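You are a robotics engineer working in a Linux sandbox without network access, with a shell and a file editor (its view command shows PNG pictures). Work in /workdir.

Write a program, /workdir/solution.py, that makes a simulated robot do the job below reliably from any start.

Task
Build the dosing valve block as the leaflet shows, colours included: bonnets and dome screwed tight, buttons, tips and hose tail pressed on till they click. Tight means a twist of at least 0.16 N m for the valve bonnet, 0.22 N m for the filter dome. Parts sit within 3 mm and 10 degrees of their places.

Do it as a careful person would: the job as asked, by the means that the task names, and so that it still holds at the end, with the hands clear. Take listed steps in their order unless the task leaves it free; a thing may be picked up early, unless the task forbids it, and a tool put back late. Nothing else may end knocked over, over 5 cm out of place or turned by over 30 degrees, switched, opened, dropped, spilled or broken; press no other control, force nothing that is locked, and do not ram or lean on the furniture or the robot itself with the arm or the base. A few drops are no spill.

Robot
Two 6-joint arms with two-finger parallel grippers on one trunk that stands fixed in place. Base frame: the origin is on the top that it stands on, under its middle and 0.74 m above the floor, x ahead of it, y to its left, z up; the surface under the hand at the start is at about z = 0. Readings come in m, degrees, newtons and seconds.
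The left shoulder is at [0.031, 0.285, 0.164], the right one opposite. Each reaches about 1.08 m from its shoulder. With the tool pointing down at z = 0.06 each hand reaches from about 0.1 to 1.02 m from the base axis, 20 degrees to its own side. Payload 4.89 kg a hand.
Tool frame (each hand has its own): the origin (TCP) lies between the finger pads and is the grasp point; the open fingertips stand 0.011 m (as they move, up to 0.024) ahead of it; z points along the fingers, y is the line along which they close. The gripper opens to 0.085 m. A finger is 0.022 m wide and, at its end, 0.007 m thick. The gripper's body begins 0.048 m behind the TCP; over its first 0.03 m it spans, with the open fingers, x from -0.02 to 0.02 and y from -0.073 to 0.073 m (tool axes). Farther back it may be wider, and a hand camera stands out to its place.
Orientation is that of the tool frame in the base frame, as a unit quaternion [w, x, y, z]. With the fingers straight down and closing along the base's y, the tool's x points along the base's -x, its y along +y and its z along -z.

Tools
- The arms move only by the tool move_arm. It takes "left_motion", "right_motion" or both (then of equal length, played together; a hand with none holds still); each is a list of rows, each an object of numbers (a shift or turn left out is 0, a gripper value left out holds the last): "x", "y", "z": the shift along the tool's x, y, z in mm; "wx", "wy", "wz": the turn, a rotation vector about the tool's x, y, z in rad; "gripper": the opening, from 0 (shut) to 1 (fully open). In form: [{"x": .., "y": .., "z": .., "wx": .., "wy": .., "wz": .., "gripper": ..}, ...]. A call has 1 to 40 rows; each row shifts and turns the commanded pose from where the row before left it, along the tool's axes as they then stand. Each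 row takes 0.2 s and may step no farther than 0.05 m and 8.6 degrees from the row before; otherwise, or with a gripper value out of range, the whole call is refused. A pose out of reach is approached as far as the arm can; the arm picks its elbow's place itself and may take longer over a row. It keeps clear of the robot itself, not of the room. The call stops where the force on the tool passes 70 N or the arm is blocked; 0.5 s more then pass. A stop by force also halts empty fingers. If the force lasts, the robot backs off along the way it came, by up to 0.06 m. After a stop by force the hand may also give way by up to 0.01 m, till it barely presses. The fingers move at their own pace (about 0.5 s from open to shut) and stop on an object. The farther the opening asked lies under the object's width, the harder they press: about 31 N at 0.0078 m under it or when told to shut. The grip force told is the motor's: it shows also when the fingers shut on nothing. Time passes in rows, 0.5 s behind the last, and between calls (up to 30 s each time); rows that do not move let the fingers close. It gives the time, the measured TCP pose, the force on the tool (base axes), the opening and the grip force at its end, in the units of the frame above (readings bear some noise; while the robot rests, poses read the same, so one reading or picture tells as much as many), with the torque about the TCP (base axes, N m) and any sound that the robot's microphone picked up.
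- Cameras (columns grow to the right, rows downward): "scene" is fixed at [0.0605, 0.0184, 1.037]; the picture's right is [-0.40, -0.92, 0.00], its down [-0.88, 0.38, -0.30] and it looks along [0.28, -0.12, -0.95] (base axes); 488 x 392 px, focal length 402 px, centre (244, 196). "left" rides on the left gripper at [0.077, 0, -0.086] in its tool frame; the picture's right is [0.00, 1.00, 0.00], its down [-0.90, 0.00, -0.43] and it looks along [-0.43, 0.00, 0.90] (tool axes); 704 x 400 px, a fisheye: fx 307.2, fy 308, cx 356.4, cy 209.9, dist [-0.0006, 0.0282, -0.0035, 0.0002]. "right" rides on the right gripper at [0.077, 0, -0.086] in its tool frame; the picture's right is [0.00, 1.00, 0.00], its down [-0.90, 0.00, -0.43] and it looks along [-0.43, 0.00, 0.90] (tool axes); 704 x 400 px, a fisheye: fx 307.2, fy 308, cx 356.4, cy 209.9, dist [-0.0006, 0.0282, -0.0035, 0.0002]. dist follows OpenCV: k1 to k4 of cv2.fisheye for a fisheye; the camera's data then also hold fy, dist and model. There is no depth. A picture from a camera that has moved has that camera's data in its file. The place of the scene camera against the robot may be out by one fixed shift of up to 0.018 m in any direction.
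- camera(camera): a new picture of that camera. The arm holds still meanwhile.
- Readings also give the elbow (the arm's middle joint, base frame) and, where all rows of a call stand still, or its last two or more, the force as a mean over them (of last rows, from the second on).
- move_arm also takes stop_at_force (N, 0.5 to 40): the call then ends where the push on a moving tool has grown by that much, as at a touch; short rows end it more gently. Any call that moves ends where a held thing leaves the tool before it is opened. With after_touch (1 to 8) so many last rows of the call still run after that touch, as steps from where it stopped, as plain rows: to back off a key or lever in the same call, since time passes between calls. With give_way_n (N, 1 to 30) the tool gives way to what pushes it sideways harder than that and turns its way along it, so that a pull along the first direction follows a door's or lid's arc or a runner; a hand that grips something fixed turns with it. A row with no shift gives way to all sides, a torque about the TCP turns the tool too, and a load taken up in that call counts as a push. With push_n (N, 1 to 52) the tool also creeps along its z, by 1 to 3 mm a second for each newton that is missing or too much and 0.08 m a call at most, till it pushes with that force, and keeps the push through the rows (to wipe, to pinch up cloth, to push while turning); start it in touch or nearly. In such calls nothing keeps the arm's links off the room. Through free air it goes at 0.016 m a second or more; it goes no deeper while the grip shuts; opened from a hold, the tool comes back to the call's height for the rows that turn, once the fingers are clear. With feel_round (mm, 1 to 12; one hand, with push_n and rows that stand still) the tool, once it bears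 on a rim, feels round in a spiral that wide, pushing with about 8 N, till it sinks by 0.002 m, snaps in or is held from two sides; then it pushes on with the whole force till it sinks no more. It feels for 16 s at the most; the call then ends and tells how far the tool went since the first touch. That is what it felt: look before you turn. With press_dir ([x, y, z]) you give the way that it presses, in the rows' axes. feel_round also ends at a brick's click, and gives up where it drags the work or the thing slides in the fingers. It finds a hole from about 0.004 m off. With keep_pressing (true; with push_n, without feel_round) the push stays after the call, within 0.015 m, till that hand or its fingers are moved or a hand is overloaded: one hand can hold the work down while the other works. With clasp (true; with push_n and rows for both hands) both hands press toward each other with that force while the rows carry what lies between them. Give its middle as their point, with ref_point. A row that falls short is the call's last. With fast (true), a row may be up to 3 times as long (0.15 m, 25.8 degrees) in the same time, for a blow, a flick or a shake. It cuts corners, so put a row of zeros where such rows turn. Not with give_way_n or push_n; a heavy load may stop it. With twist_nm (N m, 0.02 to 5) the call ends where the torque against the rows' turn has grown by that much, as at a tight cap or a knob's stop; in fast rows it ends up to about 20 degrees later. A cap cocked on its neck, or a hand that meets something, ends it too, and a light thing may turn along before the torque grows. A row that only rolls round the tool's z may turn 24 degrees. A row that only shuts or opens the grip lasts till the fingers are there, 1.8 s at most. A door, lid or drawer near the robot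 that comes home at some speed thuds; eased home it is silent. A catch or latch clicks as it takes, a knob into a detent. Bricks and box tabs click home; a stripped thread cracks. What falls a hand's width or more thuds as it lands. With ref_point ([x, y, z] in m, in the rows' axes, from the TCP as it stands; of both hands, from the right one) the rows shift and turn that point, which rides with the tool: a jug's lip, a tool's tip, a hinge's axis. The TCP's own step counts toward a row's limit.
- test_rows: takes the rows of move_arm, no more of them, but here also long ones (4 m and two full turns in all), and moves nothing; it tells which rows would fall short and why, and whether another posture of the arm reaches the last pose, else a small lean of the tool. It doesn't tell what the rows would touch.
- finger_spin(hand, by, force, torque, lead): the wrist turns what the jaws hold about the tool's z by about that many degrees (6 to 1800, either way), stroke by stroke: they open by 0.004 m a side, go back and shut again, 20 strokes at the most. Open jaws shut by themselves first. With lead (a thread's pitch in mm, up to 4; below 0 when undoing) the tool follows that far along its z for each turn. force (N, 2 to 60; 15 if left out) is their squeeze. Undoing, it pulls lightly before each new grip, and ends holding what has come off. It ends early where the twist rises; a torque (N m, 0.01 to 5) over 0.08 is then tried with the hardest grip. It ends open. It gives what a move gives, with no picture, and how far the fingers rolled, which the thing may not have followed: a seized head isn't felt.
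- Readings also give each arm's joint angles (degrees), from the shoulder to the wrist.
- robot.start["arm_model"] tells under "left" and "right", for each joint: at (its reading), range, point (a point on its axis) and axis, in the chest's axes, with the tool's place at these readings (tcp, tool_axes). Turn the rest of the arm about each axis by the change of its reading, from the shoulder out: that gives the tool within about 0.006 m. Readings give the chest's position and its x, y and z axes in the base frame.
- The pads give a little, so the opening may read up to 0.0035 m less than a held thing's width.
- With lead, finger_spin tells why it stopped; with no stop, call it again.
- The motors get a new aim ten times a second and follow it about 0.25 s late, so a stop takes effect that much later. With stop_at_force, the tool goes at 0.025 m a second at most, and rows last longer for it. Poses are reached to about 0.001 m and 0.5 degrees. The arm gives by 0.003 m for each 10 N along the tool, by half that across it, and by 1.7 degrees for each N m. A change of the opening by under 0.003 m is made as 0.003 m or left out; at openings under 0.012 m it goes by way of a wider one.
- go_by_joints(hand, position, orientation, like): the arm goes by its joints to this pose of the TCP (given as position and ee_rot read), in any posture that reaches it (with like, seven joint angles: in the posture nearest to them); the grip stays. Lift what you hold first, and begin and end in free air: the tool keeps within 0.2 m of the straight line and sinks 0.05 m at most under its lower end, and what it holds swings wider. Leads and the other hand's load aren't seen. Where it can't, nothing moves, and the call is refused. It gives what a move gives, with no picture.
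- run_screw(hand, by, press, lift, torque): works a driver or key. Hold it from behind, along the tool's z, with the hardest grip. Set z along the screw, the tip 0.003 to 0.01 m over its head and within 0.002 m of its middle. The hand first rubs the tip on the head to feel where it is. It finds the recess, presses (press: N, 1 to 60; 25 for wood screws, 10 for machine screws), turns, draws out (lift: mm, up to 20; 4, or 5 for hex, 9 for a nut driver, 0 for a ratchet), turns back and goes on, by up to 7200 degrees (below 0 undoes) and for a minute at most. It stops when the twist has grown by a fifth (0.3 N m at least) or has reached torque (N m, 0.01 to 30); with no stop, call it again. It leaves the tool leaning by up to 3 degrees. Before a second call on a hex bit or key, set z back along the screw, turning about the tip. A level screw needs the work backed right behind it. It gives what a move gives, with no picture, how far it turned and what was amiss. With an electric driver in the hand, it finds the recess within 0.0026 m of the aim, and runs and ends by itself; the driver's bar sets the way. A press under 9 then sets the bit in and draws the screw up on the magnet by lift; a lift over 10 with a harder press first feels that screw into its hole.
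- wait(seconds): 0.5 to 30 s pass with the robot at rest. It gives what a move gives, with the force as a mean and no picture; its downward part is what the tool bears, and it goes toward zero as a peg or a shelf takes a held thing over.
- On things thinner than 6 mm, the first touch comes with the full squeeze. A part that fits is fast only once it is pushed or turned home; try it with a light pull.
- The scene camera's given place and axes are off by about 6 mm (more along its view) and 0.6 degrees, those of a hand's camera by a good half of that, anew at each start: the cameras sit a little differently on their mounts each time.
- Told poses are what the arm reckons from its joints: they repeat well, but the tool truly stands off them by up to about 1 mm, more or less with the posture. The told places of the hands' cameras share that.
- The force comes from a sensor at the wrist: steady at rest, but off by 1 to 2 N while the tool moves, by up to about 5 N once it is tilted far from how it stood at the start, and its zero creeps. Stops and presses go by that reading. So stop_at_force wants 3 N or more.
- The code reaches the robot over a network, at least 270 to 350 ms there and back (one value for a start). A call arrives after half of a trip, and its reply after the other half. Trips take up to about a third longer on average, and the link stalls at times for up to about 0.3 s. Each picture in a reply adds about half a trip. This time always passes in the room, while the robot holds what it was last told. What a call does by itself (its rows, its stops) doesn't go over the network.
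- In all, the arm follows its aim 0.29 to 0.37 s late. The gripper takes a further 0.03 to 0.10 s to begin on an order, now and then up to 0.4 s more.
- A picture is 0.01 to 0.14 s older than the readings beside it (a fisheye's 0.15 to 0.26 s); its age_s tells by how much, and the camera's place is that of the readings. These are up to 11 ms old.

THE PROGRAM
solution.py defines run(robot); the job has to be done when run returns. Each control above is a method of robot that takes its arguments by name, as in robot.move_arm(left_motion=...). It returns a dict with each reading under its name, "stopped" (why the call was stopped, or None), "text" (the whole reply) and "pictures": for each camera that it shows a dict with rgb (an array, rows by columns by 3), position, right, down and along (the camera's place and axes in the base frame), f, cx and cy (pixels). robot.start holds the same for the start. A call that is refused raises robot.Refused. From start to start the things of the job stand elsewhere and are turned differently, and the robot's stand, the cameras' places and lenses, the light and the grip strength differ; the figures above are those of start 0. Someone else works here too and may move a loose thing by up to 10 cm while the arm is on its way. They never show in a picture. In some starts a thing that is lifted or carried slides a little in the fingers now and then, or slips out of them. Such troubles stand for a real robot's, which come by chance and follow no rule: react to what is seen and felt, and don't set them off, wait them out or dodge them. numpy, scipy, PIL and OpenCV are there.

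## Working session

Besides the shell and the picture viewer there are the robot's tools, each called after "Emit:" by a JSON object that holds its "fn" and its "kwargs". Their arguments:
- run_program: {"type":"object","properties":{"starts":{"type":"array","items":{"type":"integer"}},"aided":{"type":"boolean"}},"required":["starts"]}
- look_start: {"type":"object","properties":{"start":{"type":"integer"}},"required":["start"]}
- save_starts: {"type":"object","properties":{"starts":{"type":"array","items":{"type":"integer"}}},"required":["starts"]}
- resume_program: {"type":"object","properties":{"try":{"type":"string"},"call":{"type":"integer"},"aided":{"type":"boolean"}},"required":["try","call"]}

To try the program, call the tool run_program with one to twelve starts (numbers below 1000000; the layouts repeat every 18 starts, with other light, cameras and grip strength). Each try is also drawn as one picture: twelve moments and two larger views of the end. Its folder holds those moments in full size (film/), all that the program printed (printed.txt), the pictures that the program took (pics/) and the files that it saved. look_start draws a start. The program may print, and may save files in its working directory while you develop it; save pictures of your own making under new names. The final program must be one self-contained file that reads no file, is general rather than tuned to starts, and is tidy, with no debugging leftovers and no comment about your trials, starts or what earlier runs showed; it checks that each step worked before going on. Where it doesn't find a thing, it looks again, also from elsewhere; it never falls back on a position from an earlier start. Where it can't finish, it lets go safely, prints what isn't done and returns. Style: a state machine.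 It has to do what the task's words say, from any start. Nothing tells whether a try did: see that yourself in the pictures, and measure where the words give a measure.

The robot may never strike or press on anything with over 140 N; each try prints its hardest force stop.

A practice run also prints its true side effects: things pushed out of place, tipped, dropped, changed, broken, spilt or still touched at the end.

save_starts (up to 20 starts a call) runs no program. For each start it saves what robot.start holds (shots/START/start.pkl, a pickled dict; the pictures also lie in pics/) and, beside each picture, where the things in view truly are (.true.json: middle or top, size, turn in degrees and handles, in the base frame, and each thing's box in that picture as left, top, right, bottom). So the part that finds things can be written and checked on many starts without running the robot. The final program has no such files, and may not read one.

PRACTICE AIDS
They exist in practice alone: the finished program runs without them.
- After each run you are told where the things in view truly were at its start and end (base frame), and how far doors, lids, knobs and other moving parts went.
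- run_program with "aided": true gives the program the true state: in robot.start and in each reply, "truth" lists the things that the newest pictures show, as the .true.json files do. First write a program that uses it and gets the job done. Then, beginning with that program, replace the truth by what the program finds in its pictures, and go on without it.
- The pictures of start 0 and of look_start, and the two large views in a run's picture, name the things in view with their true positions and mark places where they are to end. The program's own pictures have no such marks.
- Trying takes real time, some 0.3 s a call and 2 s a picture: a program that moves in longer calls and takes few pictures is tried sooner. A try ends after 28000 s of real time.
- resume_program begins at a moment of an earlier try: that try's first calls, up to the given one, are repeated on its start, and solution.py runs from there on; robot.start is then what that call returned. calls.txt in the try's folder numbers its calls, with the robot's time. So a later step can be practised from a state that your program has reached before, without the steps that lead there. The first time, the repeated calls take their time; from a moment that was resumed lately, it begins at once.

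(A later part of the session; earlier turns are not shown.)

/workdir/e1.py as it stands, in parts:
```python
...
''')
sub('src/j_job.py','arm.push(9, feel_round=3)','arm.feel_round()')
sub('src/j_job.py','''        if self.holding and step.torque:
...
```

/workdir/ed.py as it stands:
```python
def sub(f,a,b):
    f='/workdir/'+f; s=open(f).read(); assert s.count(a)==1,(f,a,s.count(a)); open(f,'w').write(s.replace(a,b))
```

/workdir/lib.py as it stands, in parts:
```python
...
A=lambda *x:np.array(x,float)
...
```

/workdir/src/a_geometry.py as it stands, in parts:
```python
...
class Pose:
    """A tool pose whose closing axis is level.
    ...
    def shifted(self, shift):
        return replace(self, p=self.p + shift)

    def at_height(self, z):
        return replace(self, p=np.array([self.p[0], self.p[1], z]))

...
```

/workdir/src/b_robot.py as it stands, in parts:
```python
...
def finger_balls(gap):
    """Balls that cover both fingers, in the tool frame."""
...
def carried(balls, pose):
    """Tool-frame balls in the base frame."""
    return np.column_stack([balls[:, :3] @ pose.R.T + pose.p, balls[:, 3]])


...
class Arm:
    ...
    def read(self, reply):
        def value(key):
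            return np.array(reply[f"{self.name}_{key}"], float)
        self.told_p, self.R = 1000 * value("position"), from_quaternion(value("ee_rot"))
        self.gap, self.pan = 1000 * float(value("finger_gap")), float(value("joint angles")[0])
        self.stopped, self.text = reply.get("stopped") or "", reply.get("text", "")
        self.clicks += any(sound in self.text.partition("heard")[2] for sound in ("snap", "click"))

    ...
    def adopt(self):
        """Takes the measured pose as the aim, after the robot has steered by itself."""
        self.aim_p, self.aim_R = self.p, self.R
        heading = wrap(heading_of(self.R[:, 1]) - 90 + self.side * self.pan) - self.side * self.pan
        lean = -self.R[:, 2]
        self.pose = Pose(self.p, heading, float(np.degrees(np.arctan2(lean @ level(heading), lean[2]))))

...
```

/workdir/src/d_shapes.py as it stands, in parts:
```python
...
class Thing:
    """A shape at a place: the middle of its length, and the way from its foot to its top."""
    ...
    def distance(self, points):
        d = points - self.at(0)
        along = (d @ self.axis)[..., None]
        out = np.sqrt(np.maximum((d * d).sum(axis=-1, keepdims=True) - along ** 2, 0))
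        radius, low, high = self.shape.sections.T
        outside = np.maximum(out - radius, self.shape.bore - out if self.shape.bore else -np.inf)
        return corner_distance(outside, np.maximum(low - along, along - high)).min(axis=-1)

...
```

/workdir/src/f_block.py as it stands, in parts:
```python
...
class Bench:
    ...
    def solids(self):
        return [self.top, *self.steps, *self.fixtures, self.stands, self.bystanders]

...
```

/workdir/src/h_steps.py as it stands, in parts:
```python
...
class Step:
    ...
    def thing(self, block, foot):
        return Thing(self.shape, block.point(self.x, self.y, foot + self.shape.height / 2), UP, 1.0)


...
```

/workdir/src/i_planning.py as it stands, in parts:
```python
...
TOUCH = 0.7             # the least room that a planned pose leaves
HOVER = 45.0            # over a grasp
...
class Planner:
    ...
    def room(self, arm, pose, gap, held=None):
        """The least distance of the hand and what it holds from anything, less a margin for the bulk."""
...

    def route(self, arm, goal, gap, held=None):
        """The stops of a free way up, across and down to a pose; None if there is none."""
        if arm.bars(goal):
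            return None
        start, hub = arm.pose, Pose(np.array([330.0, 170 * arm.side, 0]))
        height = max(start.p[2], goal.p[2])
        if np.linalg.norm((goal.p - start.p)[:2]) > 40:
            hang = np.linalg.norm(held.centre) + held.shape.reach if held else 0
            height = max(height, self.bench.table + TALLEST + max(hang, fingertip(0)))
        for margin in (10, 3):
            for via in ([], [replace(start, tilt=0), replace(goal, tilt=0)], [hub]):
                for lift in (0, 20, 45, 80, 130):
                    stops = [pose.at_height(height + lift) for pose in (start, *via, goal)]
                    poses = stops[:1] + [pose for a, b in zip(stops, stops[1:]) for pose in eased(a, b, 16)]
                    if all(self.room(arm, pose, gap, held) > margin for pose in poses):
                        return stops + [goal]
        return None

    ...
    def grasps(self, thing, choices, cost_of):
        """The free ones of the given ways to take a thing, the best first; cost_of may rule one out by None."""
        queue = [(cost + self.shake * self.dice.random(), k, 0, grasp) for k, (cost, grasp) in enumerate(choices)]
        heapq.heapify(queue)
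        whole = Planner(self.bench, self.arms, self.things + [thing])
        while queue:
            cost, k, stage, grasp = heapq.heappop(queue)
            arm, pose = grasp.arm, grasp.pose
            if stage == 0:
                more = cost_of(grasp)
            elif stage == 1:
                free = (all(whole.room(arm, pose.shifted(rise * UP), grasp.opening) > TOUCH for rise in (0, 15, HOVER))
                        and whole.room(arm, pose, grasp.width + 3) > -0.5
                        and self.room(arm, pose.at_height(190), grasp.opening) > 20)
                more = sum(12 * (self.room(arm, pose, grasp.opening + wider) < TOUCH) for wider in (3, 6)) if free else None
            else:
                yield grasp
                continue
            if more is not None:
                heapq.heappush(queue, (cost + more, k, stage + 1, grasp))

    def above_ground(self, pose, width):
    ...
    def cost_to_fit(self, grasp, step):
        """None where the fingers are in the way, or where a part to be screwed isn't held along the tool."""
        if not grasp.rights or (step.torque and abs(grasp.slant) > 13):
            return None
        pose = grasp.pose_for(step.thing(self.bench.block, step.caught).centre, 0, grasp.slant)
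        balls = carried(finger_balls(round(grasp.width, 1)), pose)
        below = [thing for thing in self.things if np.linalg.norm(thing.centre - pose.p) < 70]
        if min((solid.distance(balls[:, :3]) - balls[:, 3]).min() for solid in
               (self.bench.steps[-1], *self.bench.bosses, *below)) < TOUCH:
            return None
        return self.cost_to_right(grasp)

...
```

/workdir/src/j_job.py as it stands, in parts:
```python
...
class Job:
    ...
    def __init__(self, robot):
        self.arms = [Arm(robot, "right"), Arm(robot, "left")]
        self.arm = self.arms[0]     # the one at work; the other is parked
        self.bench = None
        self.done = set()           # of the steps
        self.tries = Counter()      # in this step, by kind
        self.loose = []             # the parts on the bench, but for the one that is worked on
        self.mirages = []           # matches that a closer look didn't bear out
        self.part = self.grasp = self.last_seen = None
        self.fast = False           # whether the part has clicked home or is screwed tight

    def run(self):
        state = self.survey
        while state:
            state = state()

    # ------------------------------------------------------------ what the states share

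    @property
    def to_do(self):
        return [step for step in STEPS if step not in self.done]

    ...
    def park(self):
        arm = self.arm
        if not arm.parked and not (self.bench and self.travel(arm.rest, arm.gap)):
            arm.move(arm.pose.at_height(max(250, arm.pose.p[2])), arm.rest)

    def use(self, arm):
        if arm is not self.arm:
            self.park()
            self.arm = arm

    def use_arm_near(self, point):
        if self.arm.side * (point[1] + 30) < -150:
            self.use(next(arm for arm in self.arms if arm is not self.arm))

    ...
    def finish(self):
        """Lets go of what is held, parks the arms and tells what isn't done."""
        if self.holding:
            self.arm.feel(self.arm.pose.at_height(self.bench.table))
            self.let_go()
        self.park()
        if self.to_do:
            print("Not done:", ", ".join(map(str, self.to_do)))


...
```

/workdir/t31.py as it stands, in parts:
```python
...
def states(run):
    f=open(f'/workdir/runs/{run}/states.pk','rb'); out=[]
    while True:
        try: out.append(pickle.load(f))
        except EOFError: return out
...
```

View /workdir/v/a.png

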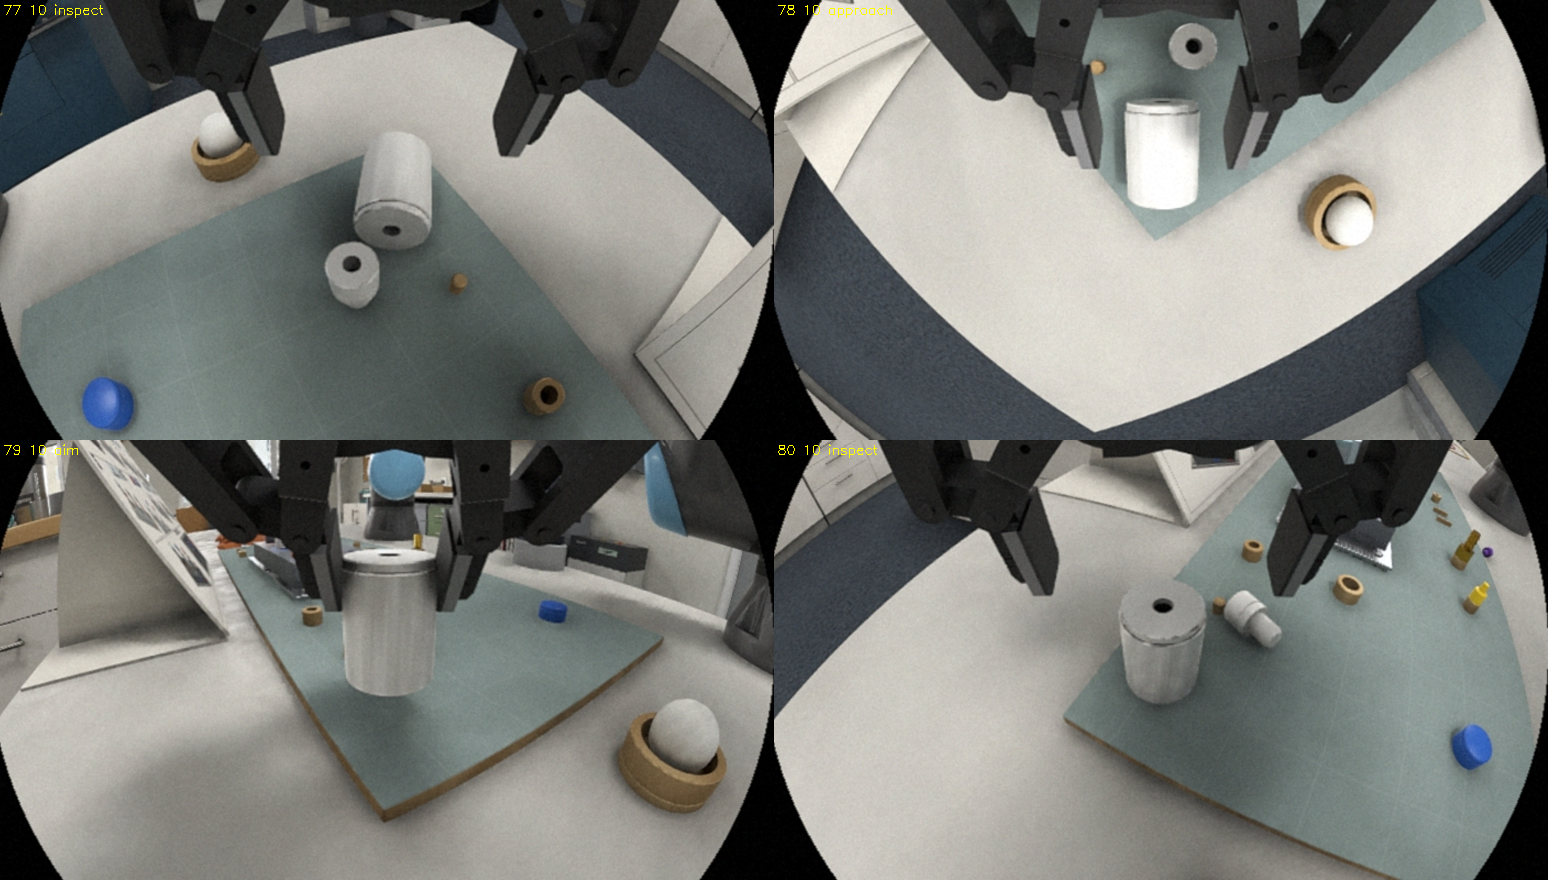

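```bash
cd /workdir && export OMP_NUM_THREADS=1 OPENBLAS_NUM_THREADS=1 && grep -n "pic 78" -B32 runs/012_start5/log.txt | grep -v "move_a\| pic" | cut -c1-150; cat > t42.py <<'E'
from t31 import *
for s in states('012_start5'):
    if s['progress']==10 and s['state'] in('plan','choose','search'): print(s['state'],s['pic'],[(SHAPES[i].name[:3],c.round().tolist(),round(sc,2)) for i,c,a,sc in s['loose'] if c[1]>100 and SHAPES[i].paint=='white'])
noz=Thing(NOZZLES['white'],A(419,206,26.5),UP)
for tilt in(55,60,65,70):
  pose=Pose(A(446.4,220.6,38.6),-126,tilt)
  print(tilt,[round(float((noz.distance((b:=carried(finger_balls(g),pose))[:,:3])-b[:,3]).min()),1) for g in(51.4,42.4,39)],(A(419,206,44)-pose.p)@pose.R)
E
python t42.py
```

```text
437-    survey 
438-      white bonnet [330.5  43.3  28.3] l90.0 h-12 s0.70 cpu8.5
439-== choose bonnet (right) {'setback': 1, 'search': 1}
440-== inspect bonnet (right) {'setback': 1, 'search': 1}
447-    examine None cpu2.7
448-== choose bonnet (right) {'setback': 2, 'search': 1}
449-== search bonnet (right) {'setback': 2, 'search': 1}
456-    survey 
457-      white bonnet [451.4 231.2  34.6] l0.0 h163 s0.54 cpu6.7
458-== choose bonnet (right) {'setback': 2, 'search': 2}
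459-== inspect bonnet (right) {'setback': 2, 'search': 2}
464-    examine white bonnet [462.3 241.6  28.6] l89.4 h-126 s1.11 snug 0.45 n2 cpu1.9
465-== plan bonnet (right) {'setback': 2, 'search': 2}
466-     left [447.3 220.7  38.6] h-126 t50.0 open 51 > [478.8 253.7  60.5] h-120 t-39.4 STAGED cpu0.4
467-== approach bonnet (right) {'setback': 2, 'search': 2}
choose 57 [('noz', [419.0, 205.0, 26.0], 1.29), ('bon', [552.0, 173.0, 19.0], 0.72)]
plan 60 [('noz', [419.0, 205.0, 26.0], 1.29)]
plan 65 [('noz', [419.0, 205.0, 26.0], 1.29)]
search 66 [('noz', [419.0, 205.0, 26.0], 1.29)]
choose 69 [('noz', [419.0, 205.0, 26.0], 1.29)]
choose 72 [('noz', [419.0, 205.0, 26.0], 1.29)]
search 72 [('noz', [419.0, 205.0, 26.0], 1.29)]
choose 75 [('noz', [419.0, 205.0, 26.0], 1.29), ('bon', [451.0, 231.0, 35.0], 0.54)]
plan 77 [('noz', [419.0, 205.0, 26.0], 1.29)]
plan 81 [('noz', [419.0, 205.0, 26.0], 1.29)]
55 [2.8, -1.5, -3.0] [-11.59 -13.59 -25.97]
60 [2.3, -2.1, -3.7] [ -9.28 -13.59 -26.88]
65 [2.2, -2.2, -3.8] [ -6.9  -13.59 -27.58]
70 [2.2, -2.2, -3.8] [ -4.47 -13.59 -28.08]
```

```bash
cd /workdir && export OMP_NUM_THREADS=1 OPENBLAS_NUM_THREADS=1 && python - <<'E'
from ed import sub
f='src/i_planning.py'
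sub(f,'''    def route(self, arm''','''    def finger_room(self, pose, gap, *solids):
        """The least distance of the fingers from the things and from the given solids."""
        balls = carried(finger_balls(round(gap, 1)), pose)
        near = [thing for thing in self.things if np.linalg.norm(thing.centre - pose.p) < 110]
        return min(((solid.distance(balls[:, :3]) - balls[:, 3]).min() for solid in (*near, *solids)), default=np.inf)

    def route(self, arm''')
sub(f,'''        balls = carried(finger_balls(round(grasp.width, 1)), pose)
        below = [thing for thing in self.things if np.linalg.norm(thing.centre - pose.p) < 70]
        if min((solid.distance(balls[:, :3]) - balls[:, 3]).min() for solid in
               (self.bench.steps[-1], *self.bench.bosses, *below)) < TOUCH:
            return None
''','''        if self.finger_room(pose, grasp.width, self.bench.steps[-1], *self.bench.bosses) < TOUCH:
            return None
''')
sub(f,'''            arm, pose = grasp.arm, grasp.pose
            if stage == 0:
                more = cost_of(grasp)
            elif stage == 1:
                free = (all(whole.room(arm, pose.shifted(rise * UP), grasp.opening) > TOUCH for rise in (0, 15, HOVER))
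                        and whole.room(arm, pose, grasp.width + 3) > -0.5
                        and self.room(arm, pose.at_height(190), grasp.opening) > 20)
                more = sum(12 * (self.room(arm, pose, grasp.opening + wider) < TOUCH) for wider in (3, 6)) if free else None
            else:
                yield grasp
                continue
            if more is not None:
                heapq.heappush(queue, (cost + more, k, stage + 1, grasp))
''','''            if stage == 2:
                yield grasp
                continue
            more = self.cost_of_room(grasp, whole) if stage else cost_of(grasp)
            if more is not None:
                heapq.heappush(queue, (cost + more, k, stage + 1, grasp))

    def cost_of_room(self, grasp, whole):
        """None where the hand can't come down, shut and lift; whole is a planner that also knows the part."""
        arm, pose = grasp.arm, grasp.pose
        if not all(whole.room(arm, pose.shifted(rise * UP), grasp.opening) > TOUCH for rise in (0, 15, HOVER)):
            return None
        shut = self.finger_room(pose, grasp.width)
        if (shut < 1.5 or whole.room(arm, pose, grasp.width + 3) < -0.5
                or self.room(arm, pose.at_height(190), grasp.opening) < 20):
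            return None
        return 12 * sum([shut < 4, *(self.room(arm, pose, grasp.opening + wider) < TOUCH for wider in (3, 6))])
''')
f='src/j_job.py'
sub(f,'''        self.arms = [Arm(robot, "right"), Arm(robot, "left")]
''','''        self.robot = robot
        self.arms = [Arm(robot, "right"), Arm(robot, "left")]
''')
sub(f,'''        while state:
            state = state()
''','''        while state:
            try:
                state = state()
            except self.robot.Refused as refusal:
                print("Refused:", refusal)
                self.arm.adopt()
                state = self.report if state == self.finish else self.finish
''')
sub(f,'''        """Lets go of what is held, parks the arms and tells what isn't done."""
''','''        """Lets go of what is held and parks the arms."""
''')
sub(f,'''        self.park()
        if self.to_do:
''','''        self.park()
        return self.report

    def report(self):
        if self.to_do:
''')
E
cat snap.py; (python t20.py 0 1 2 3 4 5 > o1.txt &  python t20.py 6 7 9 11 15 17 > o2.txt; wait); cat o1.txt o2.txt | cut -c1-600
```

```text
import io,pickle,os
_ALL=SHAPES+[AREA]; _G=globals(); _seen={}
def freeze(job):
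    class Pk(pickle.Pickler):
        def persistent_id(s,o):
            if isinstance(o,Shape): return ('shape',_ALL.index(o))
            if isinstance(o,Step): return ('step',STEPS.index(o))
            if isinstance(o,type) and _G.get(o.__name__) is o and o.__name__!='Counter': return ('cls',o.__name__)
            if type(o).__name__=='Rec': return ('robot',)
            if isinstance(o,np.ndarray) and o.size>20000:
                if id(o) not in _seen: _seen[id(o)]=(os.path.abspath(f'big{len(_seen)}.npy'),o); np.save(_seen[id(o)][0],o)
                return ('big',_seen[id(o)][0])
    b=io.BytesIO(); Pk(b).dump(job); return b.getvalue()
def thaw(data,robot=None):
    class Un(pickle.Unpickler):
        def persistent_load(s,p):
            return _ALL[p[1]] if p[0]=='shape' else STEPS[p[1]] if p[0]=='step' else _G[p[1]] if p[0]=='cls' else robot if p[0]=='robot' else np.load(p[1])
    return Un(io.BytesIO(data)).load()
def restore(run,calls,robot=None,which=0):
    f=open(f'/workdir/runs/{run}/states.pk','rb'); S=[]
    while True:
        try: s=pickle.load(f)
        except EOFError: break
        if s['calls']==calls: S.append(s)
    s=S[which]; return thaw(s['job'],robot),s['state'],s['calls']
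0 2s bonnet l l90 h28 t60 o12>S h30 t-30 r33 0s | tip r l90 h74 t40 o12> h-15 t-50 r33 0s
1 3s tip r l92 h-5 t0 o12>S h0 t2 r33 1s | tip r l90 h180 t35 o12> h0 t-55 r33 0s
2 5s bonnet l l91 h57 t0 o12>S h60 t1 r33 3s | bonnet l l90 h-120 t60 o12>S h-120 t-30 r33 0s
3 3s bonnet l l90 h110 t-25 o12>S h60 t65 r33 0s | tip r l93 h-4 t0 o12>S h0 t3 r33 1s | tip r l90 h180 t35 o12> h-15 t-55 r33 0s
4 5s bonnet l l91 h-77 t30 o12>S h-120 t-61 r33 0s | tip r l91 h61 t0 o12>S h-30 t1 r33 2s | tip r l90 h150 t40 o12> h0 t-50 r33 0s
5 8s bonnet l l91 h57 t0 o12>S h60 t1 r33 3s | bonnet l l90 h-120 t55 o12>S h-120 t-35 r33 0s | tip r l89 h50 t5 o12>S h0 t4 r33 2s | tip r l90 h180 t30 o12> h-15 t-60 r33 0s
6 11s NONE seat (right) [ 187. -318.   10.] [0.28 0.11 0.95] | bonnet l l91 h121 t-20 o12>S h60 t71 r33 1s | tip r l90 h21 t20 o12>S h-30 t20 r33 4s | tip r l90 h150 t30 o12> h-15 t-60 r33 0s
7 10s bonnet l l90 h-65 t-10 o12>S h-60 t-10 r33 6s | bonnet l l90 h30 t55 o12>S h30 t-35 r33 0s | button r l0 h0 t25 o12> h0 t25 r33 0s | NONE purple tip (right) [ 131. -119.    7.] [ 0.42 -0.9   0.07]
9 5s bonnet l l91 h-84 t40 o12>S h-120 t-51 r33 0s | nozzle l l91 h19 t60 o12> h0 t-31 r33 1s | tip r l90 h43 t5 o12>S h-30 t5 r33 2s | tip r l90 h150 t30 o12> h-15 t-60 r33 0s
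11 4s filter r l89 h1 t55 o12> h0 t-34 r33 0s | bonnet l l91 h-5 t40 o12>S h0 t-51 r33 0s | NONE purple tip (right) [ 185. -220.    8.] [ 0.72 -0.64  0.28]
15 3s seat r l0 h-75 t-25 o12>S h-90 t-25 r33 0s | bonnet l l90 h-42 t55 o12>S h0 t-35 r33 0s | tip r l88 h52 t45 o12> h0 t-43 r33 0s
17 5s tip r l90 h15 t5 o12>S h-30 t5 r33 4s | tip r l90 h150 t40 o12> h0 t-50 r33 0s
```

```bash
cd /workdir && cat src/*.py > solution.py && python -c "
import ast;ast.parse(open('solution.py').read())" && wc solution.py && (python -m pyflakes solution.py 2>&1 | head)
```

```text
 1997 11603 97227 solution.py
python3.13: No module named pyflakes
```

Emit:
{"fn": "run_program", "kwargs": {"starts": [19,35]}}

```text
start 19: the program ran to its end; ended at 1209 s after 486 calls; force stops 0; side effects: none; picture: runs/014_start19/film.png
truly, at the start (base frame, m): valve seat middle [0.305, 0.165, 0.016], turned -90.0 degrees; blue valve stem middle [0.413, 0.22, 0.045], turned -86.0 degrees; valve spring middle [0.494, 0.199, 0.019], turned 16.0 degrees; white nozzle middle [0.35, 0.186, 0.027], turned -46.0 degrees; valve seat middle [0.216, -0.06, 0.016], turned -148.0 degrees; red valve stem middle [0.465, -0.255, 0.045], turned -90.0 degrees; valve spring middle [0.465, -0.325, 0.019], turned -90.0 degrees; black nozzle middle [0.385, -0.255, 0.027], turned -90.0 degrees; inlet filter middle [0.323, -0.298, 0.03], turned 126.0 degrees; bowl gasket middle [0.255, -0.115, 0.019], turned -90.0 degrees; valve bonnet middle [0.365, 0.255, 0.035], turned -90.0 degrees; blue valve button middle [0.275, 0.255, 0.017], turned -90.0 degrees; yellow metering tip middle [0.255, 0.095, 0.026], turned -90.0 degrees; valve bonnet middle [0.365, -0.345, 0.035], turned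 -90.0 degrees; red valve button middle [0.275, -0.345, 0.017], turned -90.0 degrees; purple metering tip middle [0.218, -0.16, 0.016], turned 176.0 degrees
truly, at the end (base frame, m): white nozzle middle [0.372, -0.046, 0.044], turned -45.0 degrees; black nozzle middle [0.371, -0.135, 0.044], turned -90.0 degrees; inlet filter middle [0.424, 0.045, 0.074], turned 126.0 degrees; bowl gasket middle [0.425, 0.045, 0.045], turned -17.0 degrees; valve bonnet middle [0.424, -0.045, 0.071], turned -81.0 degrees; blue valve button middle [0.424, -0.046, 0.114], turned -91.0 degrees; yellow metering tip middle [0.372, -0.046, 0.066], turned -90.0 degrees; valve bonnet middle [0.424, -0.135, 0.071], turned -82.0 degrees; red valve button middle [0.424, -0.135, 0.114], turned -90.0 degrees; purple metering tip middle [0.371, -0.135, 0.066], turned 153.0 degrees; filter dome middle [0.424, 0.045, 0.076], turned -102.0 degrees; hose tail middle [0.372, 0.045, 0.054], turned -90.0 degrees; orange team shirt middle [0.404, -0.607, 0.05], its own corners (two of the hem, then the upper outer ends) [[0.486, -0.628, 0.002], [0.452, -0.612, 0.001], [0.502, -0.515, 0.011], [0.47, -0.563, 0.001]], the middle of its top edge [0.387, -0.622, 0.1], 12% lying open; table football ball middle [0.385, 0.405, 0.022], turned 90.0 degrees

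start 35: the program ran to its end; ended at 1163 s after 469 calls; force stops 0; side effects: none; picture: runs/014_start35/film.png
truly, at the start (base frame, m): valve seat middle [0.305, 0.215, 0.016], turned -90.0 degrees; blue valve stem middle [0.537, 0.293, 0.036], turned 33.0 degrees; valve spring middle [0.476, 0.251, 0.019], turned -38.0 degrees; white nozzle middle [0.375, 0.252, 0.027], turned -34.0 degrees; valve seat middle [0.166, -0.121, 0.007], turned -41.0 degrees; red valve stem middle [0.465, -0.205, 0.045], turned -90.0 degrees; valve spring middle [0.465, -0.275, 0.019], turned -90.0 degrees; black nozzle middle [0.385, -0.205, 0.027], turned -90.0 degrees; inlet filter middle [0.317, -0.069, 0.03], turned -98.0 degrees; bowl gasket middle [0.255, -0.065, 0.019], turned -90.0 degrees; valve bonnet middle [0.365, 0.305, 0.035], turned -90.0 degrees; blue valve button middle [0.275, 0.305, 0.017], turned -90.0 degrees; yellow metering tip middle [0.255, 0.145, 0.026], turned -90.0 degrees; valve bonnet middle [0.365, -0.295, 0.035], turned -90.0 degrees; red valve button middle [0.275, -0.295, 0.017], turned -90.0 degrees; purple metering tip middle [0.24, -0.254, 0.016], turned 15.0 degrees
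truly, at the end (base frame, m): blue valve stem middle [0.424, 0.005, 0.079], turned 33.0 degrees; white nozzle middle [0.372, 0.005, 0.044], turned -34.0 degrees; black nozzle middle [0.372, -0.085, 0.044], turned -91.0 degrees; inlet filter middle [0.425, 0.095, 0.074], turned -98.0 degrees; bowl gasket middle [0.425, 0.095, 0.045], turned -161.0 degrees; valve bonnet middle [0.424, 0.005, 0.071], turned -81.0 degrees; blue valve button middle [0.424, 0.005, 0.114], turned -90.0 degrees; yellow metering tip middle [0.372, 0.005, 0.066], turned -89.0 degrees; valve bonnet middle [0.424, -0.085, 0.071], turned -82.0 degrees; red valve button middle [0.423, -0.084, 0.114], turned -90.0 degrees; purple metering tip middle [0.372, -0.084, 0.066], turned -171.0 degrees; filter dome middle [0.424, 0.095, 0.076], turned -96.0 degrees; hose tail middle [0.372, 0.095, 0.054], turned -90.0 degrees; orange team shirt middle [0.404, -0.557, 0.05], its own corners (two of the hem, then the upper outer ends) [[0.486, -0.578, 0.002], [0.452, -0.562, 0.001], [0.502, -0.465, 0.011], [0.47, -0.513, 0.001]], the middle of its top edge [0.387, -0.572, 0.1], 12% lying open; table football ball middle [0.385, 0.455, 0.022], turned 90.0 degrees
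```

View /workdir/runs/014_start35/film.png

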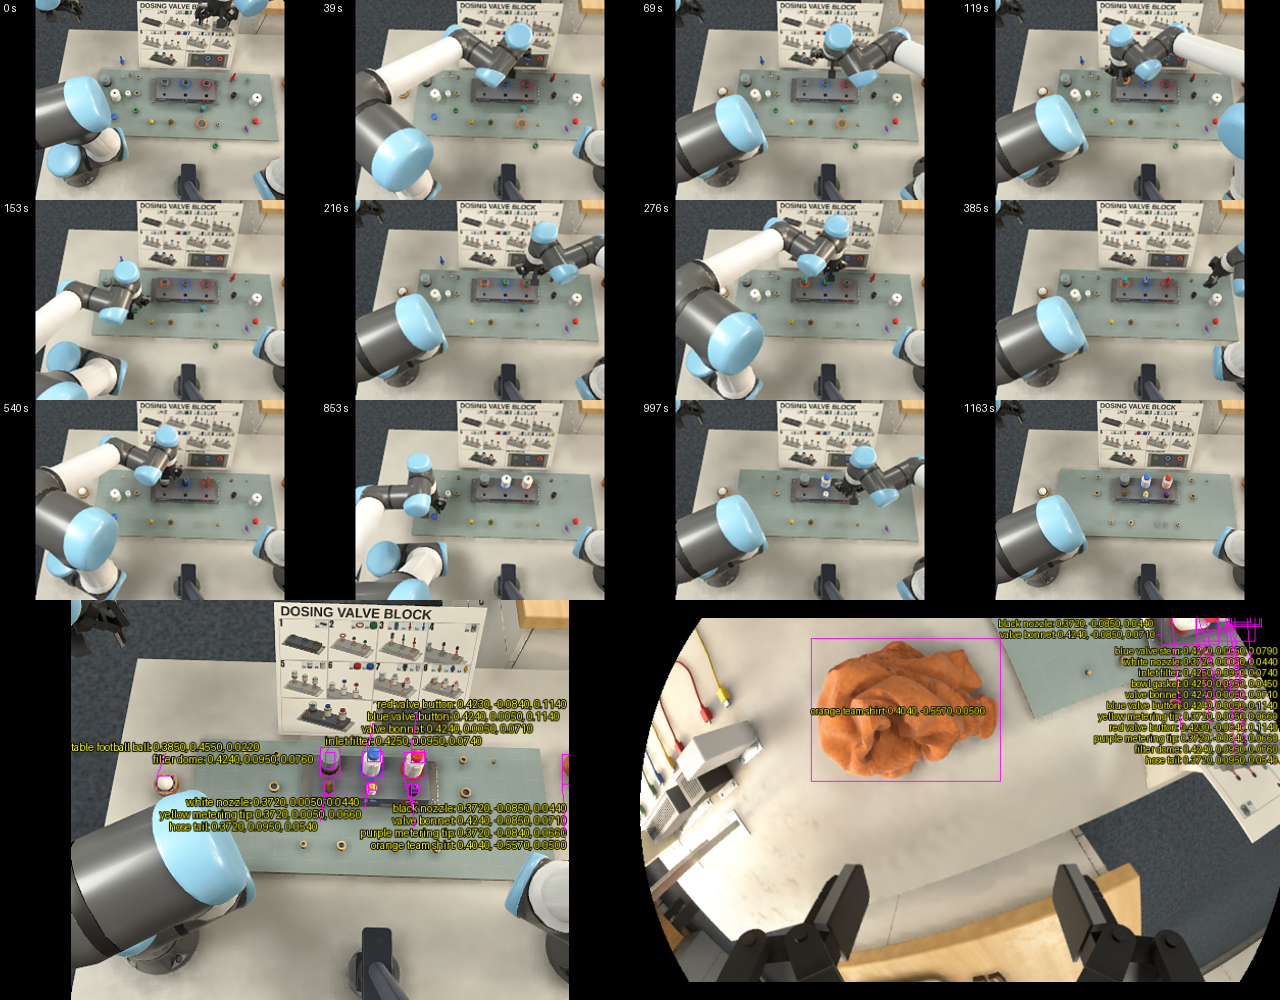

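```bash
cd /workdir && cp solution.py good_014.py && cat runs/014_start35/printed.txt | head; ls runs/014_start35 runs/014_start35/film; ls runs/014_start35/pics | head -5; grep -i "spin" runs/014_start35/calls.txt | head -8 | cut -c1-300
```

```text
runs/014_start35:
calls.txt
film
film.png
pics
printed.txt
solution.py

runs/014_start35/film:
00_0s.png
01_39s.png
02_69s.png
03_119s.png
04_153s.png
05_216s.png
06_276s.png
07_385s.png
08_540s.png
09_853s.png
10_997s.png
11_1163s.png
000_left.json
000_left.png
000_right.json
000_right.png
000_scene.json
242 539.8 s finger_spin
243 562.5 s finger_spin
274 691.4 s finger_spin
298 810.5 s finger_spin
299 834.7 s finger_spin
```

```bash
cd /workdir && cp devsol.py solution.py && : > cfg.py
```

```text
(no output)
```

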